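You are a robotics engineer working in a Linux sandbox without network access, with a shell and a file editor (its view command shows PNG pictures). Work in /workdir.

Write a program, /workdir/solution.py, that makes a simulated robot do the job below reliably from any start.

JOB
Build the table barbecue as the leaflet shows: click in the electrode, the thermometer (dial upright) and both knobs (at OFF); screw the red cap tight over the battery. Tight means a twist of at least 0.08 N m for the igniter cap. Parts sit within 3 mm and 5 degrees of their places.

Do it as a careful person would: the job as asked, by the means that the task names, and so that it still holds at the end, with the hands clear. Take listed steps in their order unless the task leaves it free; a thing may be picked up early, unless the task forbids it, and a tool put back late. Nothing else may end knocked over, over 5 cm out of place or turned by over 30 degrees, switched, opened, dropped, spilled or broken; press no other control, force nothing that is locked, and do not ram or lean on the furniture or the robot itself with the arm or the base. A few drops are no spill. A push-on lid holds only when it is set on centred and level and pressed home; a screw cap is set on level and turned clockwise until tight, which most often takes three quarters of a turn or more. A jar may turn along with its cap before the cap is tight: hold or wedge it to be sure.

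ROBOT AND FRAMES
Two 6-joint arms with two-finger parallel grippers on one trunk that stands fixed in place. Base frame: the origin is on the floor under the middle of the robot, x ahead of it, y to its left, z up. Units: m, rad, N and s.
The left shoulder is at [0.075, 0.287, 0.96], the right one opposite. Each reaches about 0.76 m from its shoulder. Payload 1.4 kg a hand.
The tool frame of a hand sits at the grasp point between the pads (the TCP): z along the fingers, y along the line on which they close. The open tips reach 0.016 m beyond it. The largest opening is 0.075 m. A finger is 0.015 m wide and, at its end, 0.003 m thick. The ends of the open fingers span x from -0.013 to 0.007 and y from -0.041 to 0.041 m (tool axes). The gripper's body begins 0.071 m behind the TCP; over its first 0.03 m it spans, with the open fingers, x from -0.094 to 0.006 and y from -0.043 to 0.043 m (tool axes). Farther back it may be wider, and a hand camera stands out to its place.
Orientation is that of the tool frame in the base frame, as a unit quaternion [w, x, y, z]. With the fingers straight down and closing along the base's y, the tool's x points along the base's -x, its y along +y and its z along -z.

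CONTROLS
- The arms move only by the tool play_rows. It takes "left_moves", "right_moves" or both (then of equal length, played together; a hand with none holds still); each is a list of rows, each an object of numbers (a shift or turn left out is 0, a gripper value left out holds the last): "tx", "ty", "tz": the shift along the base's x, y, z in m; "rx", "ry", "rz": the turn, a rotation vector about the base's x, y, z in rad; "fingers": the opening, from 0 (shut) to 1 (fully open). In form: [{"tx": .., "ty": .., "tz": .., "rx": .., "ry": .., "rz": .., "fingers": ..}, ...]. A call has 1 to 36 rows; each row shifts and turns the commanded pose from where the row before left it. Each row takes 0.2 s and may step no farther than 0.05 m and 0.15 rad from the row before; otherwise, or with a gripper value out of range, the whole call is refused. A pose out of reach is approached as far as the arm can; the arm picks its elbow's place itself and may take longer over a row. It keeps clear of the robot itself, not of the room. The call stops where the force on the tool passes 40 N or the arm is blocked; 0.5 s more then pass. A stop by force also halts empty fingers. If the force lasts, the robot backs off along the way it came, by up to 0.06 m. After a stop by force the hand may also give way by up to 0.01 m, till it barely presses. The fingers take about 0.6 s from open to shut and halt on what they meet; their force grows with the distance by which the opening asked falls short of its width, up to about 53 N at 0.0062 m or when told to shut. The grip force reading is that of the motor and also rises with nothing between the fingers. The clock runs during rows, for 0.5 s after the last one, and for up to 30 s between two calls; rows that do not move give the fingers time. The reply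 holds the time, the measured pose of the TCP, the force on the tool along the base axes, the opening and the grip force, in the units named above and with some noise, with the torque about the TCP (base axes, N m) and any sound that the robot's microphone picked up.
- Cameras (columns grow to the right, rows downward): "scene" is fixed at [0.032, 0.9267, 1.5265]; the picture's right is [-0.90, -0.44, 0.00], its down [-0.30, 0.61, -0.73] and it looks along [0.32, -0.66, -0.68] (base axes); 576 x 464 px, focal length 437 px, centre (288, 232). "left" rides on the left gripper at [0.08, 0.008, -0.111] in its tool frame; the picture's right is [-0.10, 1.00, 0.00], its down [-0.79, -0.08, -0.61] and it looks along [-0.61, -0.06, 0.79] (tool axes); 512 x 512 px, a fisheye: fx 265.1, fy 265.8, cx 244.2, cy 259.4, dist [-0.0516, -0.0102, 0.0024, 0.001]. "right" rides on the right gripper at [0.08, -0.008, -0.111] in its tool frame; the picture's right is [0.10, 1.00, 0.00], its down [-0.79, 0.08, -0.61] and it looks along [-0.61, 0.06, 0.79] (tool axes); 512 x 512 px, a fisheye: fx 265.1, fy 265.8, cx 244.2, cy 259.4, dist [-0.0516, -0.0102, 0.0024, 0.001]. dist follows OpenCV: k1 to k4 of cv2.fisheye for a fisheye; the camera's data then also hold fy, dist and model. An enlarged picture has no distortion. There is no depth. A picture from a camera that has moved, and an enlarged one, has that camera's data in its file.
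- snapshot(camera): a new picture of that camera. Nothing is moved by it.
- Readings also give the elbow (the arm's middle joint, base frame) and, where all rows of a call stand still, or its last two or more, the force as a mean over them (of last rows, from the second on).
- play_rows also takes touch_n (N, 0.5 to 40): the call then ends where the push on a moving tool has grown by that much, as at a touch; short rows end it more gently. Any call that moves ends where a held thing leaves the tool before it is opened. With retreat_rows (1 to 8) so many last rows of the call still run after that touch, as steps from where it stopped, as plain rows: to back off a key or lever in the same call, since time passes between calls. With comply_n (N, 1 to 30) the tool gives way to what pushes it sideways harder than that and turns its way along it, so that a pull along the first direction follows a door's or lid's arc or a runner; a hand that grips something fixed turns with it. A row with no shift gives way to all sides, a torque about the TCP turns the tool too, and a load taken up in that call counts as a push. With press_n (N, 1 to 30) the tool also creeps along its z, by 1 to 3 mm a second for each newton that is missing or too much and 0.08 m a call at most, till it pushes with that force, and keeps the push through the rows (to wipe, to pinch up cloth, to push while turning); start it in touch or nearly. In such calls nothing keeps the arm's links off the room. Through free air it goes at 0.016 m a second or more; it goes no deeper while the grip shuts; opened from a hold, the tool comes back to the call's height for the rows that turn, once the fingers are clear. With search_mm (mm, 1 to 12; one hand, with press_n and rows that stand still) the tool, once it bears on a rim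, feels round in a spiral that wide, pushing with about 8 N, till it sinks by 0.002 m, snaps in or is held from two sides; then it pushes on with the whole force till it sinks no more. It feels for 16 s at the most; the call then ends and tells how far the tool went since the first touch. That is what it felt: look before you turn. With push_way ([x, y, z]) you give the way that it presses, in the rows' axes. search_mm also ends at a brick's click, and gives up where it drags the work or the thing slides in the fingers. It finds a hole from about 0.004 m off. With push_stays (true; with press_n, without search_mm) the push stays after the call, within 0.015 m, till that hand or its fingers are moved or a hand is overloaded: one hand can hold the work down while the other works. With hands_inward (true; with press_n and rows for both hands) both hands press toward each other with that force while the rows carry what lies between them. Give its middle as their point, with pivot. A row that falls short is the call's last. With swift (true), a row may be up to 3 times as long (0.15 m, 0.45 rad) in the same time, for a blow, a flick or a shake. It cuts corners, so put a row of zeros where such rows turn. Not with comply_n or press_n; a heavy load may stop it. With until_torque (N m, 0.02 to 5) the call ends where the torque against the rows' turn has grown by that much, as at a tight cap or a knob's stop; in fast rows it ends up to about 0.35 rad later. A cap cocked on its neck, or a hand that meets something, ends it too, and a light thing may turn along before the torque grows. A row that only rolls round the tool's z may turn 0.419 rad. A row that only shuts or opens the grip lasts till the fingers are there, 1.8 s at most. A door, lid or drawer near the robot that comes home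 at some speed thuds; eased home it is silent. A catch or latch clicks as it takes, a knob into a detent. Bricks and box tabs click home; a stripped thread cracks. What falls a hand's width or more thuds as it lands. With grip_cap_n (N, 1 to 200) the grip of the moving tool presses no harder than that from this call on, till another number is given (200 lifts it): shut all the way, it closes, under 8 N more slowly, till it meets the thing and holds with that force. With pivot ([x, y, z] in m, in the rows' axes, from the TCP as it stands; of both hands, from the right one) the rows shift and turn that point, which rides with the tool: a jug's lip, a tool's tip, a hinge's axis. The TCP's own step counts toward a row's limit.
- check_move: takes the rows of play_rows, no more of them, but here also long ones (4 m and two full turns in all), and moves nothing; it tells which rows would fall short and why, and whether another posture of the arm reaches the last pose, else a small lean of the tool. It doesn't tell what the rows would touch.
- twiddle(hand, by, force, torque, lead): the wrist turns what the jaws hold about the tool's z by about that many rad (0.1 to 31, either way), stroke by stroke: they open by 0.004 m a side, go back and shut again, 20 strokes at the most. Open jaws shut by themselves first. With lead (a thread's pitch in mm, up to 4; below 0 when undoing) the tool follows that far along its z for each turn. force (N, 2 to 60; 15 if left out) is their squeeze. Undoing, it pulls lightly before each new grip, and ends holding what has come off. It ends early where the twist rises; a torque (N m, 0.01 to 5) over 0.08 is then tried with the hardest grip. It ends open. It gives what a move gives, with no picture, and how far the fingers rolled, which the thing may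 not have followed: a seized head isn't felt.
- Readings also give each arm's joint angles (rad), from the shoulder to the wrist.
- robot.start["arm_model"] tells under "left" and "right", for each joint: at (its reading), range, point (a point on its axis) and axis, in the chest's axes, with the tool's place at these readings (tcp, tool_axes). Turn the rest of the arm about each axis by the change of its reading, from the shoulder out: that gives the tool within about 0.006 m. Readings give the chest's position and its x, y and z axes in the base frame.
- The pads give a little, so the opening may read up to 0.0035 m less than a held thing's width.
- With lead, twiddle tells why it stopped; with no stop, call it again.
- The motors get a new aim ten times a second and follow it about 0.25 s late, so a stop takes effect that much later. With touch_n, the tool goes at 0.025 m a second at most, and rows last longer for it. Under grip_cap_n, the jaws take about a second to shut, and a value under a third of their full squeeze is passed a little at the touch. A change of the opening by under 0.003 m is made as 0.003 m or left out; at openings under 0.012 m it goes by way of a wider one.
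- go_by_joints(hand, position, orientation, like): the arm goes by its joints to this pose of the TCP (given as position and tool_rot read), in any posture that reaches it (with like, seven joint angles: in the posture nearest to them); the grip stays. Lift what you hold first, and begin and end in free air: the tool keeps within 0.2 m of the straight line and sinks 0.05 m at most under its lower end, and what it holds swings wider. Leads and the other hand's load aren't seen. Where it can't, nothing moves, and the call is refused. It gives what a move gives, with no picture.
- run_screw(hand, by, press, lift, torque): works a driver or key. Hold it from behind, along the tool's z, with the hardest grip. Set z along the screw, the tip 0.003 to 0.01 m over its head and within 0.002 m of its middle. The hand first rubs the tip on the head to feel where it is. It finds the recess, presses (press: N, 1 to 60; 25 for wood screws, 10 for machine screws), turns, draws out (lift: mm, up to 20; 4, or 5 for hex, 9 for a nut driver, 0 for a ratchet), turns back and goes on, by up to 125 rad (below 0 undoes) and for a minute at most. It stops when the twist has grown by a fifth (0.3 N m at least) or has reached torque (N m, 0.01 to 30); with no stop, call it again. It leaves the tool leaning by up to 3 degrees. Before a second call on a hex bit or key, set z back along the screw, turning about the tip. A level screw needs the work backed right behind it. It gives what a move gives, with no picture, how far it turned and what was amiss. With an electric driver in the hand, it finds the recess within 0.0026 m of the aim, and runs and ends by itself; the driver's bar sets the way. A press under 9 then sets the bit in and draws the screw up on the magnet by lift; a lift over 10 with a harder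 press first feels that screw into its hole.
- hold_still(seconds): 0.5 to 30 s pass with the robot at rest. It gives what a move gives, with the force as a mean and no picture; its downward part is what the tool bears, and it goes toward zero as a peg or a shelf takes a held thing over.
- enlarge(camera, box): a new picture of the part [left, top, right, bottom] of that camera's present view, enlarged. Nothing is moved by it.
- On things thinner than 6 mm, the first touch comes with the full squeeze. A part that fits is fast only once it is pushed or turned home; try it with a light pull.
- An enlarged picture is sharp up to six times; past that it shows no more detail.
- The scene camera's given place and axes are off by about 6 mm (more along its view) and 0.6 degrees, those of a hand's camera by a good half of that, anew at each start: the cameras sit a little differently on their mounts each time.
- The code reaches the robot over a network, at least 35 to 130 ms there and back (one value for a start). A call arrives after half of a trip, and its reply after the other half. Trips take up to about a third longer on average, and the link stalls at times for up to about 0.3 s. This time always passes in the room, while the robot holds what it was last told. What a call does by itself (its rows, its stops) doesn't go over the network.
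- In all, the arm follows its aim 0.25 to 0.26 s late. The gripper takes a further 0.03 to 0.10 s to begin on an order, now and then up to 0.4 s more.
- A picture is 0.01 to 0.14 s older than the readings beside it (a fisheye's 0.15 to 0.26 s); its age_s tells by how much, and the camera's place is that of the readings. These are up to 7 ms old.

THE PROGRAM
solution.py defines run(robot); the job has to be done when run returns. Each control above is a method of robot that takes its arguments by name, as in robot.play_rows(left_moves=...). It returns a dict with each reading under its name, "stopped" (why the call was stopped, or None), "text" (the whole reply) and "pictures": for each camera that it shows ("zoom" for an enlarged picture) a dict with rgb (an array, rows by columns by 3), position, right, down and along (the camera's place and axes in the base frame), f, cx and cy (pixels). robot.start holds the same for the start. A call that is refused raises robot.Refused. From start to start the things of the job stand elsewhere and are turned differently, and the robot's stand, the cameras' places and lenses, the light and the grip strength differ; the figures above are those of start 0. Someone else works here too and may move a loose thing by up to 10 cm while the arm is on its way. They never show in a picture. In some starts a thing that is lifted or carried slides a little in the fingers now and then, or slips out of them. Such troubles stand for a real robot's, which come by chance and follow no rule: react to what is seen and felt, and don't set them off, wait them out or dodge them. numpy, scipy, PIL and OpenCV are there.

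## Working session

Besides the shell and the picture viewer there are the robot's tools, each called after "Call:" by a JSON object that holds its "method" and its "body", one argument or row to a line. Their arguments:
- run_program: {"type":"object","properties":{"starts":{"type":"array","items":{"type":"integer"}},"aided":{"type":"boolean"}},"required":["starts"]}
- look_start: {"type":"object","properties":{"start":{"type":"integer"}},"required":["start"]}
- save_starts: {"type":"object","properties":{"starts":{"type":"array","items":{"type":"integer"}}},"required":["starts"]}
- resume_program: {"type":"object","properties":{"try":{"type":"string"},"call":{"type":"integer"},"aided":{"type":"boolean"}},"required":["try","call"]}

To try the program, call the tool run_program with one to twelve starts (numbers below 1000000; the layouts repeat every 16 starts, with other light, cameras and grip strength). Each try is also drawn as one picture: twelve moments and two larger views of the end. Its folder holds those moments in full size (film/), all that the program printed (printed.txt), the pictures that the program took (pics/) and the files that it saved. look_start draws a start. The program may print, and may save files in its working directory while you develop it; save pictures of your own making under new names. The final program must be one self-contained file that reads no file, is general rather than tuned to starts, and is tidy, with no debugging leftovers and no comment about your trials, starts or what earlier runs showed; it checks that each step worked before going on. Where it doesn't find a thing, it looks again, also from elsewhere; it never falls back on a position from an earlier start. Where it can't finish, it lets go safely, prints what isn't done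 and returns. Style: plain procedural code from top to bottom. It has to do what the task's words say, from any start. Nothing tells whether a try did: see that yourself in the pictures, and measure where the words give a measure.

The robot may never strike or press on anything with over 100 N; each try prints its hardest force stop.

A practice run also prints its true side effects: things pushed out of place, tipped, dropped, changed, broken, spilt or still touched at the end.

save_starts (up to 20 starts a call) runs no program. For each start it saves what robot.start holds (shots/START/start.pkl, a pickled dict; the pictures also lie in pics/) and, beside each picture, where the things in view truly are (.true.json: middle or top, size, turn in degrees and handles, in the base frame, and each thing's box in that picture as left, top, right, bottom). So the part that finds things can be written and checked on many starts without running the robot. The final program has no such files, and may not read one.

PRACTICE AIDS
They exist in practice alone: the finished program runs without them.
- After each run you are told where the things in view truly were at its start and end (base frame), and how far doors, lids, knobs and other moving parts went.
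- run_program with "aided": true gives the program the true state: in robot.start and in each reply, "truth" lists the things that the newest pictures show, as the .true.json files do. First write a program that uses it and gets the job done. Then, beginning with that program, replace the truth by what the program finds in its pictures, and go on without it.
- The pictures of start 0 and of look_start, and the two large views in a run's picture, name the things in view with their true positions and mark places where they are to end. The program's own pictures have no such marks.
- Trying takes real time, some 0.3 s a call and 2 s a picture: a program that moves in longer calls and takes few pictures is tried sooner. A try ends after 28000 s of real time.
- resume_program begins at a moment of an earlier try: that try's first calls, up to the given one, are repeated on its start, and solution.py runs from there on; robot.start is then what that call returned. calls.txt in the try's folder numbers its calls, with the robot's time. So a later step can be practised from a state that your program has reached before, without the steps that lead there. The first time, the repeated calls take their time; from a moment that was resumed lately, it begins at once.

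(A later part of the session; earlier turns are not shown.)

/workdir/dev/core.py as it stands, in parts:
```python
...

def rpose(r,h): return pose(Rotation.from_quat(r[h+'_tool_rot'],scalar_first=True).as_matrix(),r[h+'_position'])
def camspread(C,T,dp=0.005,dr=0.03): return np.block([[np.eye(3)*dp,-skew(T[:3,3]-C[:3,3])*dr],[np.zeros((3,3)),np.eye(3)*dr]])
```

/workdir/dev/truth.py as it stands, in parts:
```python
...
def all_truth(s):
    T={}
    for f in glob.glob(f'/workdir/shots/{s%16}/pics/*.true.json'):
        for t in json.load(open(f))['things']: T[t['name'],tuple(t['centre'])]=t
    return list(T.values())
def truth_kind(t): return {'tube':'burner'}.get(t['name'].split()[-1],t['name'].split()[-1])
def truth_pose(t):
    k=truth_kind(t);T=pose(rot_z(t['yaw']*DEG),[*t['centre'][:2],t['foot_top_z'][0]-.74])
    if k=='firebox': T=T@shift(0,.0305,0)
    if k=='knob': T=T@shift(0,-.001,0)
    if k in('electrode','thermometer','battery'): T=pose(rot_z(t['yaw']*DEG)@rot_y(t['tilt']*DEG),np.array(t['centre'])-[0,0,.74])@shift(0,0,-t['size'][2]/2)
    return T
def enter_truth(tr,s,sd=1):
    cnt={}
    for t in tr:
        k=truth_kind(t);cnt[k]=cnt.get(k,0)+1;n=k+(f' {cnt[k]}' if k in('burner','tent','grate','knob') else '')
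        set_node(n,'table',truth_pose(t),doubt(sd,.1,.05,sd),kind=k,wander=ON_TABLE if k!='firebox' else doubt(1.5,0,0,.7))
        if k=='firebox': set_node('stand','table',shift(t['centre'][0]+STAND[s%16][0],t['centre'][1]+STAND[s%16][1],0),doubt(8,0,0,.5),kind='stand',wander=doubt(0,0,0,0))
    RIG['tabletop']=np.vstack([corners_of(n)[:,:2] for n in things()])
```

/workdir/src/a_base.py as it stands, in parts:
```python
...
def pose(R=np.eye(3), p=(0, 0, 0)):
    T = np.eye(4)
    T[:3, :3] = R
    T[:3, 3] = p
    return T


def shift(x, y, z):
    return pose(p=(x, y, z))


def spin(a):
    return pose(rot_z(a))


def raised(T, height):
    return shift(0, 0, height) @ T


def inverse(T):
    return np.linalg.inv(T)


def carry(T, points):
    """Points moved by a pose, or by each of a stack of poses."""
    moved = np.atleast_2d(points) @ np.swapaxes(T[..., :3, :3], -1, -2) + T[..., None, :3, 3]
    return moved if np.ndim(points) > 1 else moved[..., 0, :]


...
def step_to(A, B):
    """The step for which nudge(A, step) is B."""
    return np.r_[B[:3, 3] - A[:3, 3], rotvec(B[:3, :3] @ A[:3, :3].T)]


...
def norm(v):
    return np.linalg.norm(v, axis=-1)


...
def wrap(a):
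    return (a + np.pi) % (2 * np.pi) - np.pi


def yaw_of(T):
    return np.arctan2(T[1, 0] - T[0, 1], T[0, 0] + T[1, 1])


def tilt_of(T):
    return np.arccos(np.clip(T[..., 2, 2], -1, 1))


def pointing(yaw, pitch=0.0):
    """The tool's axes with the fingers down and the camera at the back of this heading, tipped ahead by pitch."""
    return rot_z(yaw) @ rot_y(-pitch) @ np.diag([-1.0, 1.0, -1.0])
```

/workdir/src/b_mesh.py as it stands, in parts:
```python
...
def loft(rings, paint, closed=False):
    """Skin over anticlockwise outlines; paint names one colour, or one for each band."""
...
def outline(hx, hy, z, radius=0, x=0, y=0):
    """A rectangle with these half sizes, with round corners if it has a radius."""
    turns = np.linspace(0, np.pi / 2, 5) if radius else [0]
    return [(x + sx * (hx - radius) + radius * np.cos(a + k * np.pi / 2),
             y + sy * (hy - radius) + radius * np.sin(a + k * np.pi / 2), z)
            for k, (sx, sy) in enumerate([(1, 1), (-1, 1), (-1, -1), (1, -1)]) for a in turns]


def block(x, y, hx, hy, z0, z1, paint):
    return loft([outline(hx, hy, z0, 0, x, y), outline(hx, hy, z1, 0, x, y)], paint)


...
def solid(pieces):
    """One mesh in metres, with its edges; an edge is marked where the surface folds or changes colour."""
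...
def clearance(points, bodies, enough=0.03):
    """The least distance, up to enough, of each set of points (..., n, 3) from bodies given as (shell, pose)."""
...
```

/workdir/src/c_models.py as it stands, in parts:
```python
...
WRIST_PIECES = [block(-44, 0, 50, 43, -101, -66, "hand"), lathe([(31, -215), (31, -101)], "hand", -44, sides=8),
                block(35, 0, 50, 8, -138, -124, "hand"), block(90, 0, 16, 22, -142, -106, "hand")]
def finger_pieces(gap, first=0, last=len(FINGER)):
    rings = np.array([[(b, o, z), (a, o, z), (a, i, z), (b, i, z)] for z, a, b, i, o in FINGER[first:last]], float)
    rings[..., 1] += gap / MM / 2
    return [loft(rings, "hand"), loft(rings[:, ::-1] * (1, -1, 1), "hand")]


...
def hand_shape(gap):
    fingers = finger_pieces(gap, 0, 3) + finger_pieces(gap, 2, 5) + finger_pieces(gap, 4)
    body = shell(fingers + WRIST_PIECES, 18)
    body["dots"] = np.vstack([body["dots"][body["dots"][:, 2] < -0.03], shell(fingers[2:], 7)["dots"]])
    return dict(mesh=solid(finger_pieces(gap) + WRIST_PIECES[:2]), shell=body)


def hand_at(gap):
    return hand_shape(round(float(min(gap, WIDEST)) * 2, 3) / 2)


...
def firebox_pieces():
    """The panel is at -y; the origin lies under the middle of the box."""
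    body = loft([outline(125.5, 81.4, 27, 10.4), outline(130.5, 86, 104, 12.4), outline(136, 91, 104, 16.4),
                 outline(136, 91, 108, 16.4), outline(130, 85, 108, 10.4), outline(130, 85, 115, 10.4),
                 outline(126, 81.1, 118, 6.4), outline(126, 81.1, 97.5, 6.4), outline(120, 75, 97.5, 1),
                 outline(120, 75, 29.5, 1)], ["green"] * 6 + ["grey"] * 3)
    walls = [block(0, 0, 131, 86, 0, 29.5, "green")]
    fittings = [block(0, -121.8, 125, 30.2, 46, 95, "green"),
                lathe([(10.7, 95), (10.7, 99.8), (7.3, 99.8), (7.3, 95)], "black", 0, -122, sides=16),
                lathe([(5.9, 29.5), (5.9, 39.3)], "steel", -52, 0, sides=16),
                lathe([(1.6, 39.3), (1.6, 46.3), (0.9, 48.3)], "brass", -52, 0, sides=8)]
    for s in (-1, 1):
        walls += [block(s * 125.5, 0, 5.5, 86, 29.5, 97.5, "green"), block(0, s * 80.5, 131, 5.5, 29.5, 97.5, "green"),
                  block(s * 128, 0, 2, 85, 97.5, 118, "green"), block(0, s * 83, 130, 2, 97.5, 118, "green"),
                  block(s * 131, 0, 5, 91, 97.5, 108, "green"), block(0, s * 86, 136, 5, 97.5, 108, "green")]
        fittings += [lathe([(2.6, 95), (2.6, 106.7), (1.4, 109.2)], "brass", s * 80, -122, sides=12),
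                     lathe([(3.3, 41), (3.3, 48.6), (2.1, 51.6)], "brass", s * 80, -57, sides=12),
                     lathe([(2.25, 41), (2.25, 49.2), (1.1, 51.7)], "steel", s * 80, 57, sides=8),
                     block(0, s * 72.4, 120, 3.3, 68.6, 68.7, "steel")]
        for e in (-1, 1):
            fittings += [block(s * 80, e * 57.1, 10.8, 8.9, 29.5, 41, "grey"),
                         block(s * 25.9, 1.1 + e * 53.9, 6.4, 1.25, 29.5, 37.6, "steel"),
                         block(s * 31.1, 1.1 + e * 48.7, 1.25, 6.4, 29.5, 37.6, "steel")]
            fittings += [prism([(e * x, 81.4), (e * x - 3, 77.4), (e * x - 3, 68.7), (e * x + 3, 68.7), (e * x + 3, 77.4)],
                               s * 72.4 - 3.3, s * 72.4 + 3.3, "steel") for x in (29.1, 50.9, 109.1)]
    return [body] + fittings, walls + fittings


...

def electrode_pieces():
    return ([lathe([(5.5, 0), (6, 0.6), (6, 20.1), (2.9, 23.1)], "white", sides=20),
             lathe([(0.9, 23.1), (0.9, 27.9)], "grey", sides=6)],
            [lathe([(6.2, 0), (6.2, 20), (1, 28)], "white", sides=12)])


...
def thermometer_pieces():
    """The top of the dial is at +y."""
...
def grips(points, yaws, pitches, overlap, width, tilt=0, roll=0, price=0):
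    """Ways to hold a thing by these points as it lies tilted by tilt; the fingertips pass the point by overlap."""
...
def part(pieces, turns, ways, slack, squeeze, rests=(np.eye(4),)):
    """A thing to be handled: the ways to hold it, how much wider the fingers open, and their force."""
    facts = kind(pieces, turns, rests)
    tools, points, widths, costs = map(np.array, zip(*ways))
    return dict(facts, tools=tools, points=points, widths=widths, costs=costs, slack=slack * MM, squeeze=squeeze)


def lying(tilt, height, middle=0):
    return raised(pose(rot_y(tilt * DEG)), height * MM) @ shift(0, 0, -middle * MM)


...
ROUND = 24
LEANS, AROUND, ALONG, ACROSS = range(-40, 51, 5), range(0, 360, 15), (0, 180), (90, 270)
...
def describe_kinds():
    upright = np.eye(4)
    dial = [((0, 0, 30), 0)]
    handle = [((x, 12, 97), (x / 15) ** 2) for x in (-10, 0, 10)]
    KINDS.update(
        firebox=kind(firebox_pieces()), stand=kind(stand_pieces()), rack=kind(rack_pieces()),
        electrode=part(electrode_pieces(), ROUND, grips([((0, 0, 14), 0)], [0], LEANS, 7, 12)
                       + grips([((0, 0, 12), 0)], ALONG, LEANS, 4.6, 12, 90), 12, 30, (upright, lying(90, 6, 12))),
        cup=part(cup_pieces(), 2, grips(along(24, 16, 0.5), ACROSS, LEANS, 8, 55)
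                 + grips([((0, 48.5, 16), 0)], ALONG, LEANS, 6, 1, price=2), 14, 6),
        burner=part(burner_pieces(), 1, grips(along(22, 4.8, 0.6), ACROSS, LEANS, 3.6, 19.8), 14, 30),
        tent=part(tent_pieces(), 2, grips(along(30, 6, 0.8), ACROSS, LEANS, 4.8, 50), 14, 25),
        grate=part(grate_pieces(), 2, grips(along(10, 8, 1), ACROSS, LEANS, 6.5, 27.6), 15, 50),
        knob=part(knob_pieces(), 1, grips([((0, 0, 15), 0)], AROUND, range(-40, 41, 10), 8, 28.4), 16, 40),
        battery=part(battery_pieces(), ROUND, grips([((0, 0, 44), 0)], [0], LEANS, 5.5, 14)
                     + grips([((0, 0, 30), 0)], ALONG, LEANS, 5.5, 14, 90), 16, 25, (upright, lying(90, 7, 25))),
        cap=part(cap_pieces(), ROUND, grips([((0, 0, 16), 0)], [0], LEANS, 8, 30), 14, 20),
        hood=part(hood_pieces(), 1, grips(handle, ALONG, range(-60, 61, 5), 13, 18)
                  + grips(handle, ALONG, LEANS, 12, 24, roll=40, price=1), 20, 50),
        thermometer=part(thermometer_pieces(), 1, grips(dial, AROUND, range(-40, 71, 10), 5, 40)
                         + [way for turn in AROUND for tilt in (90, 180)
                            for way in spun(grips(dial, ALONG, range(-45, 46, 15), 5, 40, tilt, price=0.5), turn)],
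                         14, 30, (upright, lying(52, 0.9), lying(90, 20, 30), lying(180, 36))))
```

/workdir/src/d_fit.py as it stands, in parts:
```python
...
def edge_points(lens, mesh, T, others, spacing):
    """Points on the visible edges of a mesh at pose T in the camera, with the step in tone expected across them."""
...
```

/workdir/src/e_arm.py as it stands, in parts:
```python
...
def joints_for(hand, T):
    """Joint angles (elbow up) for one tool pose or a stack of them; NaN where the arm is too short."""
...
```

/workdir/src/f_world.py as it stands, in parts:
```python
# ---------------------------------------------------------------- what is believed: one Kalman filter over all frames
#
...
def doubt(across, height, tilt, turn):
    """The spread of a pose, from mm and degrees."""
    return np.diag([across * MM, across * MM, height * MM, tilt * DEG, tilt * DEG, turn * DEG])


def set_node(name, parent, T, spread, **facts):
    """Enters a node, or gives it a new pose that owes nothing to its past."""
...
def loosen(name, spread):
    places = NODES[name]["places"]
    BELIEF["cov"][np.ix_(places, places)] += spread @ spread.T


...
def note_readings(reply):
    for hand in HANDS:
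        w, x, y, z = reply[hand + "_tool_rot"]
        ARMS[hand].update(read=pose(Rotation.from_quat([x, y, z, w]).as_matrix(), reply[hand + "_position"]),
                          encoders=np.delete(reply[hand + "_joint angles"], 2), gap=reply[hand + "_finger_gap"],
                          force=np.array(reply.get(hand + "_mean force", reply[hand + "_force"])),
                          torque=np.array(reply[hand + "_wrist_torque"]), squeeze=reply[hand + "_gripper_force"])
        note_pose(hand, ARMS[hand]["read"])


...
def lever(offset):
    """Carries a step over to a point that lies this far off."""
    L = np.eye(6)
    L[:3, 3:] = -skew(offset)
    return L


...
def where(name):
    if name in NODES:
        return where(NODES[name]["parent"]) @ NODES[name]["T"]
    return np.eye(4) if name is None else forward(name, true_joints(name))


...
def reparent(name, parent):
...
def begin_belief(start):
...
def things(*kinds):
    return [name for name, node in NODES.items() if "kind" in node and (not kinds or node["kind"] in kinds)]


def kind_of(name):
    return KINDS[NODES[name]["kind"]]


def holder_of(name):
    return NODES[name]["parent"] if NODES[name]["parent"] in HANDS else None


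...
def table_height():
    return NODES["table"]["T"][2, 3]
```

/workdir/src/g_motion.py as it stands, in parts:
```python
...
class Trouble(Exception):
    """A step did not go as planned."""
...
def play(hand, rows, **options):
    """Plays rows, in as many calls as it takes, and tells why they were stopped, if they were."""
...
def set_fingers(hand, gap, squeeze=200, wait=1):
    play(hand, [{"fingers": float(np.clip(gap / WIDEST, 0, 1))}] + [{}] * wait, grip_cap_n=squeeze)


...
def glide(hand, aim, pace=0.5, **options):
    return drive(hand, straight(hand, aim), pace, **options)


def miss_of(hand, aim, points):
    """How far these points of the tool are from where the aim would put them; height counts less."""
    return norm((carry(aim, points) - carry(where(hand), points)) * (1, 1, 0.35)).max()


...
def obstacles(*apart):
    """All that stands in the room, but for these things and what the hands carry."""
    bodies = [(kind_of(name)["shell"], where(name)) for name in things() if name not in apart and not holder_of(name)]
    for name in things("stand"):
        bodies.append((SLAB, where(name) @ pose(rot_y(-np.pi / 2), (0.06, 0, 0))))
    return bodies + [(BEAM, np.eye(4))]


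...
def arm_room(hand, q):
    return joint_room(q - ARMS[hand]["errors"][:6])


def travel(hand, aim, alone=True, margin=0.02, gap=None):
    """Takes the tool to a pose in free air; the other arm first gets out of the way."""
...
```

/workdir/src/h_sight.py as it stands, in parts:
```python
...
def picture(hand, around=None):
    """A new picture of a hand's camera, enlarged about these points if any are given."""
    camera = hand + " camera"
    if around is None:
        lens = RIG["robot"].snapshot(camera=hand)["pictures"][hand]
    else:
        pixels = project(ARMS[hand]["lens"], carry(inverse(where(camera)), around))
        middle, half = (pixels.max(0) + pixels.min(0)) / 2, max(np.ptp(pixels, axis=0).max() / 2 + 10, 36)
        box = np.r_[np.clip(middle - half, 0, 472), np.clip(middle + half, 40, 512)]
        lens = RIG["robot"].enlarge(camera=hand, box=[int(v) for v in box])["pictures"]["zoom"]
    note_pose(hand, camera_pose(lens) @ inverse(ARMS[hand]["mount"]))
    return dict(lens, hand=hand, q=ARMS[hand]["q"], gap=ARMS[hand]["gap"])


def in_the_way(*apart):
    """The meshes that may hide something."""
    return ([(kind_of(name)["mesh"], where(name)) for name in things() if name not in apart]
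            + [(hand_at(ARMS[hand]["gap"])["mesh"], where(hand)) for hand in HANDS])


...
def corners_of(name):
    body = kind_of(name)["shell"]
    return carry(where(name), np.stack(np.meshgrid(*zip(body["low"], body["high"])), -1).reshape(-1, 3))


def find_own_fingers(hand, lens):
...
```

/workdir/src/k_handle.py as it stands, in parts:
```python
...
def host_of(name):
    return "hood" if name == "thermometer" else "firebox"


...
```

```bash
cd /workdir && python - <<'E'
p='src/c_models.py';s=open(p).read()
a=s.index("        thermometer=part(")
s=s[:a]+'''        thermometer=part(thermometer_pieces(), ROUND, grips(dial, [0], range(-60, 76, 5), 6, 40)
                         + grips(dial, ALONG, range(-25, 16, 5), 7, 40, 90, price=1)
                         + grips(dial, [0], LEANS, 4.8, 40, 180), 14, 30,
                         (lying(52, 0.9), lying(90, 20, 30), lying(180, 36))))


'''
s=s.replace('''    walls = [block(0, 0, 131, 86, 0, 29.5, "green")]''','''    walls = [block(0, 0, 126, 82, 0, 29.5, "green")]''')
s=s.replace('''        walls += [block(s * 125.5, 0, 5.5, 86, 29.5, 97.5, "green"), block(0, s * 80.5, 131, 5.5, 29.5, 97.5, "green"),
                  block(s * 128, 0, 2, 85, 97.5, 118, "green"), block(0, s * 83, 130, 2, 97.5, 118, "green"),
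                  block(s * 131, 0, 5, 91, 97.5, 108, "green"), block(0, s * 86, 136, 5, 97.5, 108, "green")]''',
'''        walls += [loft([outline(3, 82, 29.5, 0, s * 123), outline(5.2, 86, 97.5, 0, s * 125.2)], "green"),
                  block(0, s * 80.5, 126, 5.5, 29.5, 97.5, "green"),
                  block(s * 128, 0, 2, 85, 97.5, 118, "green"), block(0, s * 83, 130, 2, 97.5, 118, "green"),
                  block(s * 131, 0, 5, 91, 103, 108, "green"), block(0, s * 86, 136, 5, 103, 108, "green")]''')
open(p,'w').write(s)
E
cat > src/j_plan.py <<'E'
# ---------------------------------------------------------------- choosing hands and grips

NEVER = 1e3
REGRIP = 2.0


def alike(facts, T):
    """The poses in which a thing has the same shape as in T; a round thing on its side keeps its y axis level."""
    if facts["turns"] == ROUND and abs(T[2, 2]) < 0.9:
        level = np.arctan2(T[2, 1], T[2, 0])
        return np.array([T @ spin(level), T @ spin(level + np.pi)])
    return np.array([T @ spin(2 * np.pi * k / facts["turns"]) for k in range(facts["turns"])])


def lift_at(T):
    """How far a thing at this pose is raised straight up before it travels."""
    x, y, z = carry(inverse(where("firebox")), T[:3, 3])
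    return max(0.13 - z, 0.035 * (z > 0.12), 0.02) if abs(x) < 0.13 and abs(y) < 0.085 else 0.03


def reach_costs(tools, lift):
    """For each hand, what it costs to hold its tool at each of these poses and lifted from it."""
    costs = []
    for hand in HANDS:
        room = np.minimum(arm_room(hand, joints_for(hand, tools)), arm_room(hand, joints_for(hand, raised(tools, lift))))
        costs.append(np.where(room > 0.05, (np.maximum(0.25 - room, 0) / 0.14) ** 2, NEVER))
    return np.array(costs)


def crowding(room, plenty):
    return np.where(room > 0.6 * MM, 3 * (np.maximum(plenty - room, 0) / plenty) ** 2, NEVER)


def hand_crowding(tools, gap, bodies):
    """What it costs to have the hand at these poses, or a little over them, among these bodies."""
    dots = hand_at(gap)["shell"]["dots"]
    steps = np.array([tools, raised(tools, 0.012)])
    tips = dots[:, 2] > -0.03
    return (crowding(clearance(carry(steps, dots[tips]), bodies, 4 * MM).min(0), 4 * MM)
            + crowding(clearance(carry(steps, dots[~tips]), bodies, 10 * MM).min(0) - MM, 9 * MM))


def hold_costs(ways, widths, poses, bodies=None):
    """What it costs each hand to hold a thing in each way at each pose; without bodies, only the table is minded."""
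    tools = poses[None] @ ways[:, None]
    costs = np.zeros((2,) + tools.shape[:2])
    for width in np.unique(widths):
        same = widths == width
        hull = hand_at(width + 7 * MM)["hull"]
        heights = tools[same][..., 2, :3] @ hull.T + tools[same][..., 2, 3:] - table_height()
        costs[:, same] = np.where(heights.min(-1) > 0.5 * MM,
                                  crowding(heights[..., hull[:, 2] < -0.03].min(-1) - MM, 9 * MM), NEVER)
        worth = same[:, None] & (costs[0] < NEVER)
        costs[:, worth] += reach_costs(tools[worth], lift_at(poses[0]))
        worth &= costs.min(0) < NEVER
        if bodies is not None and worth.any():
            costs[:, worth] += hand_crowding(tools[worth], width + 7 * MM, bodies)
    return costs


def spare_spots(name):
    """Free poses where a thing can be set down for a new grip, as (host, pose in it, price)."""
    facts = kind_of(name)
    area = ConvexHull(RIG["tabletop"]).equations
    grid = np.array([(x, y) for x in np.arange(0.24, 0.56, 0.025) for y in np.arange(-0.22, 0.6, 0.025)])
    grid = grid[(grid @ area[:, :2].T + area[:, 2]).max(1) < -0.01]
    favourite = (0.4, 0.5) if name == "hood" else (0.36, 0)
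    bodies, spots, dots = obstacles(name), [], facts["shell"]["dots"][::3]
    for rest in facts["rests"]:
        if rest[2, 2] < -0.9:
            continue
        for yaw in np.arange(0, 360 / facts["turns"] if rest[2, 2] > 0.9 else 360, 15) * DEG:
            poses = np.array([shift(x, y, 0) @ spin(yaw) @ rest for x, y in grid])
            points = carry(where("table") @ poses, dots)
            inside = -(points[..., :2] @ area[:, :2].T + area[:, 2]).max((1, 2))
            room = np.minimum(clearance(points, bodies, 0.04), inside + 0.025)
            price = 2 * (1 - room / 0.04) ** 2 + (norm(grid - favourite) / 0.25) ** 2 + NEVER * (room < 0.01)
            for _ in range(6):
                best = price.argmin()
                if price[best] < NEVER:
                    spots.append(("table", poses[best], price[best]))
                price = np.where(norm(grid - grid[best]) < 0.045, NEVER, price)
    if name == "electrode":
        spots += [("firebox", shift(x * MM, -0.13, 0.095), 0.0) for x in (-108, -45, 45, 108)]
    return spots


def plan_move(name, host, seats):
    """Chooses the hand, the way to hold the thing and where to take it: to a seat, or to a spot for a new grip."""
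    facts, held, bodies = kind_of(name), holder_of(name), obstacles(name)
    ways, points, widths, own = facts["tools"], facts["points"], facts["widths"], facts["costs"]
    if held:
        node = NODES[name]
        ways, points = np.vstack([ways, inverse(node["T"])[None]]), np.vstack([points, node["point"]])
        widths, own = np.r_[widths, node["width"]], np.r_[own, NEVER]
        starts, first = where(name)[None], np.full((2, len(ways), 1), NEVER)
        first[HANDS.index(held), -1] = 0
    else:
        starts = alike(facts, where(name))
        first = hold_costs(ways, widths, starts, bodies) + own[:, None]
    goals = np.vstack([alike(facts, seat) for seat in seats])
    last = hold_costs(ways, widths, where(host) @ goals, bodies)
    stops = [dict(host=host, poses=goals, costs=last, price=0.0, exact=True)]

    def best_way():
        """The cheapest chain of grips: its cost, its first hand and way, and its stops."""
        at = np.array([stop["costs"].min(2).ravel() for stop in stops])
        onward = np.r_[0, np.full(len(stops) - 1, NEVER)]
        for _ in range(2 * (len(stops) > 1)):
            leaving = at + np.tile(own, 2) + (at + onward[:, None]).min(0)
            onward[1:] = leaving.min(1)[1:] + [stop["price"] + REGRIP for stop in stops[1:]]
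        total = at + onward[:, None] + first.min(2).ravel()
        stop, grip = np.unravel_index(total.argmin(), total.shape)
        chain = [stop]
        while chain[-1] and len(chain) < 3:
            chain.append((at + onward[:, None])[:, leaving[chain[-1]].argmin()].argmin())
        return total.min(), divmod(grip, len(ways)), [stops[k] for k in chain]

    cost, (side, way), chain = best_way()
    if cost > REGRIP + 1 and first.min() < NEVER and last.min() < NEVER:
        for spot_host, T, price in spare_spots(name):
            poses = alike(facts, T)
            stops.append(dict(host=spot_host, poses=poses, costs=hold_costs(ways, widths, where(spot_host) @ poses),
                              price=price, exact=False))
        for _ in range(80):
            cost, (side, way), chain = best_way()
            if cost >= NEVER or all(stop["exact"] for stop in chain):
                break
            for stop in chain:
                if not stop["exact"]:
                    stop.update(exact=True, costs=hold_costs(ways, widths, where(stop["host"]) @ stop["poses"], bodies))
    turn = inverse(where(name)) @ starts[first[side, way].argmin()]
    return dict(hand=HANDS[side], tool=turn @ ways[way], point=carry(turn, points[way]), width=widths[way], cost=cost,
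                host=chain[0]["host"], pose=chain[0]["poses"][chain[0]["costs"][side, way].argmin()] @ inverse(turn),
                seated=chain[0] is stops[0])


E
python - <<'E'
p='/workdir/src/c_models.py';s=open(p).read()
s=s.replace('''    return dict(mesh=solid(finger_pieces(gap) + WRIST_PIECES[:2]), shell=body)''','''    return dict(mesh=solid(finger_pieces(gap) + WRIST_PIECES[:2]), shell=body,
                hull=body["dots"][ConvexHull(body["dots"]).vertices])''')
open(p,'w').write(s)
E
cat > dev/t12.py <<'E'
exec(open('/workdir/dev/core.py').read());exec(open('/workdir/dev/truth.py').read())
describe_kinds()
only=[a for a in sys.argv[1:] if not a.isdigit()]
for s in [int(a) for a in sys.argv[1:] if a.isdigit()]:
    st=pickle.load(open(f'shots/{s}/start.pkl','rb'));begin_belief(st);enter_truth(all_truth(s),s)
    o=[]
    for k in SEATS:
        for n,seat in zip(things(k),SEATS[k]['seats']):
            t=time.time();w=n[:4]+n[-1]*n[-1].isdigit()+':'
            for i in range(3):
                if only and k not in only: break
                p=plan_move(n,host_of(n),[seat]);R=p['tool'][:3,:3]
                if i==0: c=p['cost']
                if c>=NEVER: w+='XXX';break
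                w+=f"{p['hand'][0]}{np.degrees(np.arctan2(-R[2,0],-R[2,2])):.0f}"+('/' if abs(R[2,1])>.3 else '')
                if p['seated']: w+=f'={c:.1f}';break
                w+='>' if p['host']=='table' else '^';set_node(n,p['host'],p['pose'],SEATED)
            if not only or k in only: o.append(w+(f'({time.time()-t:.0f}s)' if time.time()-t>6 else ''))
            set_node(n,host_of(n),seat,SEATED)
    print(s,' '.join(o),flush=True)
E
(python dev/t12.py 0 1 2 3 4 5 6 7 > /tmp/a.txt 2>&1 & python dev/t12.py 8 9 10 11 12 13 14 15 > /tmp/b.txt 2>&1; wait; cat /tmp/a.txt /tmp/b.txt)
```

```text
0 elec:r85^l-0=2.0 cup:l-10>l10=2.3 burn1:r10>l10=3.3 burn2:r15>l5=3.1 tent1:l45=1.5 tent2:r20>l10=4.9 tent3:r15>l5=4.4 grat1:l10=0.0 grat2:l10=0.1 knob1:l-0=0.0 knob2:r30=0.4 batt:r50=4.0 cap:l35=0.5 hood:l40>l15/=3.8 ther:r55=1.4
1 elec:l135>r85^l-10=7.5 cup:l25>l15=4.5 burn1:r40>l20=4.7 burn2:r25>l10=3.8 tent1:l40=2.9 tent2:r35>l10=6.3 tent3:r45>l10=6.5 grat1:l15=0.1 grat2:l20=0.2 knob1:l-0=0.0 knob2:l-0=0.0 batt:l-0=2.0 cap:l35=0.5 hood:l60>l20/=4.7 ther:r-135>l-40=3.9
2 elec:l-100>r85^l-5=4.2 cup:l15=0.1 burn1:r20>l10=3.9 burn2:r35>l10=3.9 tent1:l35=2.4 tent2:r30>l10=5.5 tent3:XXX grat1:l15=0.1 grat2:l15=0.1 knob1:l-0=0.0 knob2:r40=0.6 batt:l-40=2.2 cap:l20=0.2 hood:l0/=1.0 ther:r-135>l-40=3.9
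3 elec:l65^l20=6.1 cup:l20=0.3 burn1:r5>l25=4.2 burn2:r40>l10=4.6 tent1:XXX tent2:XXX tent3:r30>l10=6.1 grat1:l20=0.2 grat2:l25=0.2 knob1:l20=0.2 knob2:r40=1.2 batt:l-40=1.7 cap:r45=0.8 hood:l55>l10/=4.4 ther:l25=0.3
4 elec:r-90>r85^l0=4.1 cup:l25=0.4 burn1:XXX burn2:r30>l5=3.4 tent1:l30=1.2 tent2:XXX tent3:r25>l5=4.6 grat1:l-0=0.0 grat2:XXX knob1:l-0=0.0 knob2:l40=0.7 batt:l-40=1.7 cap:l45=0.8 hood:l-10/>l15=3.2 ther:l35=0.5
5 elec:r85^l15=2.1 cup:l15=1.5 burn1:r30=2.4 burn2:r30>l30=5.0 tent1:XXX tent2:XXX tent3:r10>l10=8.2(9s) grat1:l15=0.1 grat2:l30=0.4 knob1:l-0=0.0 knob2:r-0=0.0 batt:r-40=1.8 cap:l-0=0.0 hood:l-0/=1.0 ther:r40=0.7
6 elec:l-0=0.0 cup:l10=0.1 burn1:r5>l5=2.9 burn2:r-0>l5=3.1 tent1:l-0=1.4 tent2:l10=3.6 tent3:l10=4.1 grat1:l-0=0.0 grat2:l-0=0.0 knob1:l-0=0.0 knob2:r40=0.7 batt:l-40=1.7 cap:l45=0.8 hood:l5=1.0 ther:r-20>l-5=2.3
7 elec:l-55^l0=2.5 cup:l10=0.0 burn1:r-0>l5=2.8 burn2:r20>l5=3.2 tent1:l25=1.3 tent2:r30>l5=4.5 tent3:r25>l5=4.5 grat1:l-0=0.0 grat2:l5=0.0 knob1:l-0=0.0 knob2:l-0=0.0 batt:r35=2.6 cap:r35=0.5 hood:l0/=1.0 ther:l25=0.3
8 elec:l20=0.2 cup:l20=0.2 burn1:r25>l25=4.4 burn2:r20>l10=4.2 tent1:l30=1.3 tent2:XXX tent3:r25>l10=5.7 grat1:l20=0.2 grat2:l25=0.2 knob1:l-0=0.0 knob2:l30=0.4 batt:l-40=1.7 cap:l40=0.6 hood:l0/=1.0 ther:l55=1.3
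9 elec:l80^l0=2.9 cup:l25=0.4 burn1:r20>l5=3.0 burn2:r-0>l5=3.0 tent1:l5=4.1 tent2:r15>l5=4.2 tent3:r5>l5=4.3 grat1:l-0=0.0 grat2:l-0=0.0 knob1:l-10=0.0 knob2:r20=0.2 batt:l35=2.6 cap:r35=0.5 hood:l0/=1.0 ther:l-10=0.1
10 elec:l80^l-0=2.0 cup:l10=0.0 burn1:r10>l10=3.3 burn2:r10>l5=3.1 tent1:l50>l10=10.9 tent2:r20>l10=4.9 tent3:r15>l5=4.4 grat1:l5=0.0 grat2:l15=0.1 knob1:l20=0.2 knob2:l-0=0.0 batt:l-40=1.7 cap:l40=0.6 hood:l0/=1.0 ther:l35=0.5
11 elec:r85^l0=2.0 cup:l15=0.2 burn1:r10>l5=2.9 burn2:r10>l5=3.1 tent1:XXX tent2:r25>l5=4.4 tent3:r15>l5=4.4 grat1:l5=0.0 grat2:l5=0.0 knob1:l-0=0.0 knob2:r20=0.2 batt:r40=2.8 cap:l-5=0.0 hood:l0/=1.0 ther:l50=1.0
12 elec:l80^l-0=2.8 cup:l10=0.0 burn1:r10>l5=2.9 burn2:r-0>l5=3.0 tent1:l45=2.7 tent2:r15>l5=4.3 tent3:r10>l5=4.3 grat1:l-0=0.0 grat2:l-0=0.0 knob1:l-0=0.0 knob2:l-0=0.0 batt:r45=3.0 cap:l-5=0.0 hood:l0/=1.0 ther:l30=0.5
13 elec:r-90>l85^l-5=4.2 cup:l15=0.1 burn1:r10>l20=4.1 burn2:r45>l5=4.3 tent1:l25=0.3 tent2:r20>l10=5.8 tent3:r10>l5=4.5 grat1:l10=0.0 grat2:l20=0.2 knob1:l-0=0.0 knob2:l30=0.4 batt:r35=2.6 cap:r35=0.5 hood:l35>l5/=3.6 ther:r50=1.1
14 elec:l100>l80^l15=4.2 cup:l-5=1.3 burn1:r10>l5=2.9 burn2:r15>l30=5.8 tent1:l15=1.8 tent2:l30>l5=4.6 tent3:r25>l-0=6.8 grat1:l-10=0.1 grat2:l-0=0.0 knob1:l20=0.2 knob2:l-0=0.0 batt:l-35=2.3 cap:l20=0.2 hood:l5/=1.0 ther:l25=0.2
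15 elec:l-55^l0=2.5 cup:l10=1.2 burn1:r15>l10=4.3 burn2:r10>l5=3.1 tent1:l30=0.7 tent2:r20>l10=5.2 tent3:r15>l5=4.8 grat1:l5=0.0 grat2:l15=0.1 knob1:l-0=0.0 knob2:l-0=0.0 batt:l-35=1.8 cap:l30=0.4 hood:l0/=1.0 ther:l20=0.2
```

```bash
cd /workdir && cat > src/k_handle.py <<'E'
# ---------------------------------------------------------------- taking and laying down

ON_TABLE = doubt(3, 0, 0, 3)
SEATED = doubt(1, 1, 1, 1)


def look_at(name, hand):
    """A wide picture for the surroundings and the thing; whether it is where it is believed to be."""
    lens = picture(hand)
    observe("firebox", lens)
    return observe(name, lens)


def look_closely(name, hand):
    return observe(name, picture(hand, corners_of(name)))


def opening_for(name, plan):
    """The widest opening, up to the usual one, that the neighbours leave room for."""
    tools, bodies = (where(name) @ plan["tool"])[None], obstacles(name)
    gaps = plan["width"] + np.linspace(kind_of(name)["slack"], 7 * MM, 4)
    return gaps[np.argmin([hand_crowding(tools, gap, bodies)[0] + 0.15 * k for k, gap in enumerate(gaps)])]


def way_out(hand, T, lift, gap, name):
    """Two poses that lead from T into the open: a little up, then up and aside if there is more room that way."""
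    dots, bodies = hand_at(gap)["shell"]["dots"], obstacles(name)
    if holder_of(name):
        dots = np.vstack([dots, carry(NODES[name]["T"], kind_of(name)["shell"]["dots"][::2])])
    first = raised(T, min(lift, 0.012))
    asides = [(0, 0)] + [(r * np.cos(a), r * np.sin(a)) for r in (0.008, 0.018) for a in np.arange(8) * np.pi / 4]
    ends = np.array([shift(x, y, lift) @ T for x, y in asides])
    room = np.minimum(clearance(carry(ends, dots), bodies, 0.012), clearance(carry((first + ends) / 2, dots), bodies, 0.012))
    reach = np.minimum(arm_room(hand, joints_for(hand, ends)), 0.1)
    return first, ends[np.argmax(room + 0.2 * reach - 0.25 * norm(np.array(asides)))]


def take(name, plan):
    hand, gap = plan["hand"], opening_for(name, plan)
    pad = carry(inverse(plan["tool"]), plan["point"])[None]

    def approach():
        T = where(name) @ plan["tool"]
        return (T,) + way_out(hand, T, lift_at(where(name)), gap, name)

    travel(hand, approach()[2], gap=gap)
    if not look_at(name, hand) or not look_closely(name, hand):
        raise Trouble("it is not where it was")
    home_in(hand, approach()[2], pad, 2 * MM, 2)
    glide(hand, approach()[1], 0.2, touch_n=8, wait=2)
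    look_closely(name, hand)
    T, low, high = approach()
    home_in(hand, low, pad, MM, 2)
    glide(hand, raised(T, MM), 0.1, touch_n=8)
    home_in(hand, T, pad, 0.7 * MM, 3)
    look_closely(name, hand)
    set_fingers(hand, 0, kind_of(name)["squeeze"])
    if abs(ARMS[hand]["gap"] - plan["width"]) > 5 * MM:
        set_fingers(hand, gap)
        glide(hand, low, 0.2, wait=0)
        glide(hand, high)
        raise Trouble("the fingers missed it")
    lift = lift_at(where(name))
    note_grip(name, hand, plan)
    for T in way_out(hand, where(hand), lift, ARMS[hand]["gap"], name):
        glide(hand, T, 0.25, wait=2)
    check_load(name, picture(hand, corners_of(name)))


def note_grip(name, hand, plan):
    """The jaws centre and square what they hold; it can still slide and turn between the pads."""
    T = inverse(where(hand)) @ where(name)
    point = carry(T, plan["point"]) * (1, 0, 1)
    R = rot(np.cross(T[:3, :3] @ plan["tool"][:3, 1], (0, 1, 0))) @ T[:3, :3]
    T = pose(R, point - R @ plan["point"])
    arm = lever(T[:3, 3] - point)
    set_node(name, hand, T, arm @ np.diag([MM, 0.5 * MM, MM, 1.5 * DEG, 2 * DEG, 1.5 * DEG]), point=plan["point"],
             width=plan["width"], wander=arm @ np.diag([2 * MM, 0.3 * MM, 2 * MM, DEG, 4 * DEG, DEG]))


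def check_load(name, lens):
    hand = holder_of(name)
    if ARMS[hand]["gap"] < NODES[name]["width"] - 6 * MM:
        raise Trouble("it slipped out")
    if observe(name, lens) is False and not observe(name, lens, 3):
        raise Trouble("it has shifted in the fingers")


def let_go(name, host, slack):
    hand = holder_of(name)
    reparent(name, host)
    set_fingers(hand, NODES[name]["width"] + slack)
    loosen(name, SEATED)
    NODES[name]["wander"] = SEATED
    for T in way_out(hand, where(hand), lift_at(where(name)), ARMS[hand]["gap"], name):
        glide(hand, T, 0.15, wait=2)


def tool_for(name, host, seat, height):
    """The tool's pose that holds the thing this high over a seat in the host's frame."""
    return raised(where(host) @ seat, height) @ inverse(NODES[name]["T"])


def set_down(name, host, seat):
    """Stands the held thing on a flat place."""
    hand = holder_of(name)
    travel(hand, tool_for(name, host, seat, 0.03))
    lens = picture(hand)
    observe("firebox", lens)
    check_load(name, lens)
    glide(hand, tool_for(name, host, seat, 0.008), 0.3)
    home_in(hand, tool_for(name, host, seat, 0.008), NODES[name]["T"][None, :3, 3], 2 * MM, 2)
    glide(hand, tool_for(name, host, seat, -0.008), 0.03, touch_n=3)
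    let_go(name, host, 9 * MM)
    T = NODES[name]["T"]
    T = pose(rot(np.cross(T[:3, :3] @ seat[2, :3], UP)) @ T[:3, :3], (T[0, 3], T[1, 3], seat[2, 3]))
    set_node(name, host, T, doubt(3, 0.1, 0.1, 3), wander=ON_TABLE)
    if not look_at(name, hand):
        raise Trouble("it is not where it was put")


def seat_at(x, y, z):
    return shift(x * MM, y * MM, z * MM)


# The seats in the host's frame, the heights over them at which the part is lined up, the points of it that count,
# the sideways tolerance there, and the force that presses it home.
SEATS = {
    "electrode": dict(seats=[seat_at(-52, 0, 39.3)], gates=[12], points=[(0, 0, 0)], tolerance=0.4, press=20),
    "cup": dict(seats=[seat_at(0, 1.1, 29.5)], gates=[12], points=[(0, -45, 0), (0, 45, 0)], tolerance=0.9, press=0),
    "burner": dict(seats=[seat_at(80, 0, 41), seat_at(-80, 0, 41)], gates=[14], points=[(0, -57, 0), (0, 57, 0)],
                   tolerance=0.7, press=0),
    "tent": dict(seats=[seat_at(x, 0, 68.7) for x in (0, 80, -80)], gates=[52, 32, 16], points=[(0, -74, 0), (0, 74, 0)],
                 tolerance=0.7, press=0),
    "grate": dict(seats=[seat_at(x, 0, 97.5) for x in (-63, 63)], gates=[24], points=[(0, -78, 0), (0, 78, 0)],
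                  tolerance=0.7, press=0),
    "knob": dict(seats=[seat_at(x, -122, 98) for x in (-80, 80)], gates=[15], points=[(0, 0, 0), (0, 8, 0)],
                 tolerance=0.4, press=20),
    "battery": dict(seats=[seat_at(0, -122, 62)], gates=[41], points=[(0, 0, 0)], tolerance=0.4, press=0),
    "cap": dict(seats=[seat_at(0, -122, 92)], gates=[22], points=[(0, 0, 0)], tolerance=0.5, press=0),
    "hood": dict(seats=[seat_at(0, 0, 108)], gates=[14], points=[(-100, 0, 0), (100, 0, 0)], tolerance=1.0, press=0),
    "thermometer": dict(seats=[seat_at(0, -36.4, 45)], gates=[27], points=[(0, 0, 0)], tolerance=0.4, press=20),
}


def host_of(name):
    return "hood" if name == "thermometer" else "firebox"


def look_at_seat(name, seat):
    hand, host = holder_of(name), host_of(name)
    lens = picture(hand)
    observe(host, lens)
    check_load(name, lens)
    if NODES[name]["kind"] in ("electrode", "knob", "battery", "cap", "thermometer"):
        lens = picture(hand, np.vstack([corners_of(name), carry(where(host) @ seat, [(0.02, 0.02, 0), (-0.02, -0.02, 0)])]))
        observe(host, lens)
        check_load(name, lens)


def line_up(name, seat, height, rounds=3):
    """Looks and corrects in turn until the held part is over its seat."""
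    hand, host, rule = holder_of(name), host_of(name), SEATS[NODES[name]["kind"]]
    for _ in range(rounds):
        look_at_seat(name, seat)
        points = carry(NODES[name]["T"], np.array(rule["points"]) * MM)
        aim = tool_for(name, host, seat, height)
        if miss_of(hand, aim, points) < rule["tolerance"] * MM * 1.3:
            return
        home_in(hand, aim, points, rule["tolerance"] * MM)


def seat_error(name, seat):
    return step_to(seat, inverse(where(host_of(name))) @ where(name))


def put_in(name, seat):
    hand, host, rule = holder_of(name), host_of(name), SEATS[NODES[name]["kind"]]
    lift = max(lift_at(where(host) @ seat), rule["gates"][0] * MM + 0.008)
    travel(hand, tool_for(name, host, seat, lift))
    look_at_seat(name, seat)
    for gate in rule["gates"]:
        glide(hand, tool_for(name, host, seat, gate * MM), 0.2, wait=2, touch_n=6)
        line_up(name, seat, gate * MM)
    glide(hand, tool_for(name, host, seat, -0.008), 0.03, touch_n=4)
    look_at_seat(name, seat)
    if rule["press"]:
        play(hand, [{}] * 15, press_n=rule["press"], push_way=[0, 0, -1])
        look_at_seat(name, seat)
    let_go(name, host, 6 * MM)
    look_at(name, hand)
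    look_closely(name, hand)


def fit_part(name, seats):
    for _ in range(6):
        plan = plan_move(name, host_of(name), seats)
        if plan["cost"] >= NEVER:
            raise Trouble("no way to hold it")
        if not holder_of(name):
            take(name, plan)
        elif plan["seated"]:
            return put_in(name, plan["pose"])
        else:
            set_down(name, plan["host"], plan["pose"])


E
cat > dev/rt.py <<'E'
import glob,pickle,time,sys,json,traceback,os
for _f in sorted(glob.glob('/workdir/src/[a-z]_*.py')): exec(compile(open(_f).read(),_f,'exec'))
exec(open('/workdir/dev/truth.py').read())
np.set_printoptions(precision=2,suppress=True,linewidth=170)
DEV=dict(calls=0,t=0,truth={},depth=0,pic=0,t0=time.time(),seat=None)
def log(*a):
    with open('log.txt','a') as f: print(f"{DEV['calls']:4d} {DEV['t']:5.0f}"+' '*DEV['depth'],*a,file=f)
def fmt(s): return ' '.join(f'{v:.1f}' for v in s[:3]/MM)+' |'+' '.join(f'{v:.1f}' for v in s[3:]/DEG)
class Proxy:
    def __init__(s,r): s.r=r;s.start=r.start;s.Refused=r.Refused
    def __getattr__(s,n):
        def f(**k):
            rep=getattr(s.r,n)(**k);DEV['calls']+=1;DEV['t']=rep.get('time_s',DEV['t']);DEV['last']=rep
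            if rep.get('truth'): DEV['truth']=rep['truth']
            if n not in('snapshot','enlarge'):
                h=k.get('hand') or ('left' if 'left_moves' in k else 'right');ex={a:b for a,b in k.items() if 'moves' not in a}
                odd={a:b for a,b in rep.items() if not a.startswith(('left_','right_','chest')) and a not in('text','pictures','time_s','truth') and b}
                log('.',n[:4],h[0],len(k.get(h+'_moves',[])),ex or '',np.array(rep[h+'_position'])*1000,'F',np.round(rep.get(h+'_mean force',rep[h+'_force']),1),'g',rep[h+'_finger_gap'],odd or '')
            return rep
        return f
def traced(name,show=lambda *a,**k:'',after=None):
    g=globals();f=g[name]
    def w(*a,**k):
        log(name.upper(),show(*a,**k));DEV['depth']+=1
        try:
            r=f(*a,**k)
            if after: after(r,*a,**k)
            return r
        except Trouble as e: log('TROUBLE',name,e);raise
        finally: DEV['depth']-=1
    g[name]=w
_picture=picture
def flush_picture():
    l=DEV.pop('lens',None)
    if l is None: return
    os.makedirs('ov',exist_ok=True);C=l['C']
    im=l['rgb'].copy();sc=1.5 if 'dist' in l else 1.0
    im=cv2.resize(im,None,fx=sc,fy=sc,interpolation=cv2.INTER_CUBIC)
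    for u,col in l['marks']:
        u=(u*sc).astype(int);im[u[:,1],u[:,0]]=col
    if 'dist' in l: im=im[30:560,40:710]
    cv2.imwrite(f"ov/{l['n']:04d}.png",im[...,::-1])
    pickle.dump(l['state'],open(f"ov/{l['n']:04d}.pkl",'wb'))
def state(): return pickle.dumps(dict(NODES=NODES,ARMS={h:{k:(v if k!='lens' else {a:b for a,b in v.items() if a not in('rgb','tones')}) for k,v in a.items()} for h,a in ARMS.items()},BELIEF=BELIEF,RIG={k:v for k,v in RIG.items() if k not in('robot','views')}))
def picture(hand,around=None):
    flush_picture();l=_picture(hand,around);l['n']=DEV['calls']
    DEV['lens']=dict(l,C=where(hand+' camera'),marks=[],state=(dict(l),state()));return l
_fit=fit
def fit(*a,**k):
    DEV['fit']=r=_fit(*a,**k);return r
_observe=observe
def observe(name,lens,*a,**k):
    cam=lens['hand']+' camera';before=inverse(where(cam))@where(name);r=_observe(name,lens,*a,**k);f=DEV['fit'];C=where(cam)
    if r is not None:
        log('see',name,lens.get('n'),'W' if 'dist' in lens else 'Z',r,f"{f['score']:.2f} {f['count']}",fmt(step_to(C@before,where(name))))
        if DEV.get('lens',{}).get('n')==lens.get('n'):
            B=inverse(C);e=edge_points(lens,kind_of(name)['mesh'],B@where(name),[(m,B@S) for m,S in in_the_way(name)],3)
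            DEV['lens']['marks'].append((e['pixel'],(255,0,0) if not r else (255,255,0) if name in('firebox',) else (255,0,255)))
    return r
def true_rel(name,host):
    T={}
    for n in(name,host):
        c=[t for t in DEV['truth'] if truth_kind(t)==NODES[n]['kind']]
        if not c: return None
        T[n]=min((truth_pose(t) for t in c),key=lambda A:norm(A[:3,3]-(inverse(where('table'))@where(n))[:3,3]))
    return inverse(T[host])@T[name]
def tell(name,seat):
    T=true_rel(name,host_of(name))
    log('SEAT',name,'believed',fmt(seat_error(name,seat)),' true','' if T is None else f"{(T[:3,3]-seat[:3,3])/MM} tilt {tilt_of(T)/DEG:.0f} yaw {wrap(yaw_of(T)-yaw_of(seat))/DEG:.0f}")
def save(tag):
    flush_picture();os.makedirs('st',exist_ok=True);open(f"st/{DEV['calls']}.pkl",'wb').write(state());log('SAVE',tag,f"real {time.time()-DEV['t0']:.0f}")
def restore(path):
    d=pickle.load(open(path,'rb'))
    for k,v in d.items(): globals()[k].update(v)
    DEV['calls']=int(os.path.basename(path)[:-4])
traced('travel',lambda h,T,*a,**k:f'{h} {T[:3,3]} z{T[:3,2]}')
traced('take',lambda n,p:f"{n} {p['hand']} cost {p['cost']:.1f}",lambda r,n,p:(log('held',fmt(step_to(inverse(p['tool']),NODES[n]['T']))),save('took '+n)))
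traced('set_down',lambda n,h,s:f'{n} {h} {s[:3,3]}',lambda r,n,*a:save('down '+n))
traced('put_in',lambda n,s:n,lambda r,n,s:(tell(n,s),save('put '+n)))
traced('look_at_seat',lambda n,s:'',lambda r,n,s:tell(n,s))
traced('let_go',lambda n,*a:n)
_home=home_in
def home_in(hand,aim,points,*a,**k):
    b=miss_of(hand,aim,points);DEV['depth']+=2;r=_home(hand,aim,points,*a,**k);DEV['depth']-=2;log(f'home {b/MM:.1f} -> {miss_of(hand,aim,points)/MM:.1f}',fmt(step_to(aim,where(hand))));return r
def aided_start(robot,s):
    begin_belief(robot.start);enter_truth(all_truth(s),s,2)
    for h in HANDS: log('fingers',h,find_own_fingers(h,dict(ARMS[h]['lens'],hand=h)))
    for h,p,yaw,pitch in [('left',(.33,.2,1.05),-.15,.25),('left',(.36,.16,1.0),-1.1,.3),('left',(.36,.3,1.0),.8,.3),('left',(.45,.42,1.02),.2,.45),
       ('right',(.33,0,1.04),.6,.25),('right',(.45,.0,1.0),1.3,.45),('right',(.32,-.2,1.05),0,.2)]:
        travel(h,pose(pointing(yaw,pitch),p));l=picture(h)
        for k in('firebox','grate','hood','cap','knob','cup'):
            for n in things(k): observe(n,l)
        log('fingers',h,find_own_fingers(h,l))
    for h in HANDS: log(h,ARMS[h]['errors'][:9]/DEG,fmt(step_to(ARMS[h]['mount'],NODES[h+' camera']['T'])))
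    save('survey')
def dev_run(robot,job):
    RIG['robot']=Proxy(robot);describe_kinds()
    try: job(RIG['robot'])
    except Exception: log(traceback.format_exc());print(traceback.format_exc()[-600:])
    finally: flush_picture()
def layout(): return int(os.getcwd().split('start')[-1].split('_')[0])%16
E
cat > solution.py <<'E'
exec(open('/workdir/dev/rt.py').read())
def job(robot):
    aided_start(robot,layout())
    fit_part('electrode',SEATS['electrode']['seats'])
    fit_part('cup',SEATS['cup']['seats'])
def run(robot): dev_run(robot,job)
E
```

```text
(no output)
```

Call:
{"method": "run_program", "body": {
  "starts": [6],
  "aided": true
}}

```text
start 6: the program ran to its end; ended at 2 s after 1 calls; force stops 0; side effects: none; picture: runs/013_start6/film.png
truly, at the start (base frame, m): barbecue firebox middle [0.407, 0.254, 0.799], turned -93.0 degrees; foil grease cup middle [0.275, 0.046, 0.751], turned -91.0 degrees; burner tube middle [0.502, -0.158, 0.751], turned -83.0 degrees; burner tube middle [0.477, -0.216, 0.751], turned 89.0 degrees; flame tent middle [0.424, 0.066, 0.751], turned -93.0 degrees; flame tent middle [0.49, -0.011, 0.751], turned -89.0 degrees; flame tent middle [0.419, -0.092, 0.751], turned -84.0 degrees; half grate middle [0.257, 0.632, 0.747], turned -90.0 degrees; half grate middle [0.253, 0.483, 0.747], turned -90.0 degrees; igniter battery middle [0.244, -0.126, 0.765], turned 52.0 degrees; barbecue hood middle [0.445, 0.563, 0.793], turned -90.0 degrees; spark electrode middle [0.298, -0.041, 0.755], turned -88.0 degrees; burner knob middle [0.229, -0.045, 0.752], turned -112.0 degrees; burner knob middle [0.192, -0.163, 0.752], turned -11.0 degrees; igniter cap middle [0.186, -0.22, 0.752], turned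 52.0 degrees; hood thermometer middle [0.304, -0.203, 0.752], turned -159.0 degrees
truly, at the end (base frame, m): barbecue firebox middle [0.407, 0.254, 0.799], turned -93.0 degrees; foil grease cup middle [0.275, 0.046, 0.751], turned -91.0 degrees; burner tube middle [0.502, -0.158, 0.751], turned -83.0 degrees; burner tube middle [0.477, -0.216, 0.751], turned 89.0 degrees; flame tent middle [0.424, 0.066, 0.751], turned -93.0 degrees; flame tent middle [0.49, -0.011, 0.751], turned -89.0 degrees; flame tent middle [0.419, -0.092, 0.751], turned -84.0 degrees; half grate middle [0.257, 0.632, 0.747], turned -90.0 degrees; half grate middle [0.253, 0.483, 0.747], turned -90.0 degrees; igniter battery middle [0.244, -0.126, 0.765], turned 52.0 degrees; barbecue hood middle [0.445, 0.563, 0.793], turned -90.0 degrees; spark electrode middle [0.298, -0.041, 0.755], turned -88.0 degrees; burner knob middle [0.229, -0.045, 0.752], turned -112.0 degrees; burner knob middle [0.192, -0.163, 0.752], turned -11.0 degrees; igniter cap middle [0.186, -0.22, 0.752], turned 52.0 degrees; hood thermometer middle [0.304, -0.203, 0.752], turned -159.0 degrees
back (most recent call last):
  File "<string>", line 98, in dev_run
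  File "solution.py", line 3, in job
    aided_start(robot,layout())
    ~~~~~~~~~~~^^^^^^^^^^^^^^^^
  File "<string>", line 90, in aided_start
  File "<string>", line 26, in w
  File "/workdir/src/g_motion.py", line 170, in travel
    travel(other(hand), PARKED[other(hand)], False)
    ~~~~~~^^^^^^^^^^^^^^^^^^^^^^^^^^^^^^^^^^^^^^^^^
  File "<string>", line 26, in w
  File "/workdir/src/g_motion.py", line 175, in travel
    raise Trouble("the arm met something on its way")
<run_path>.Trouble: the arm met something on its way
```

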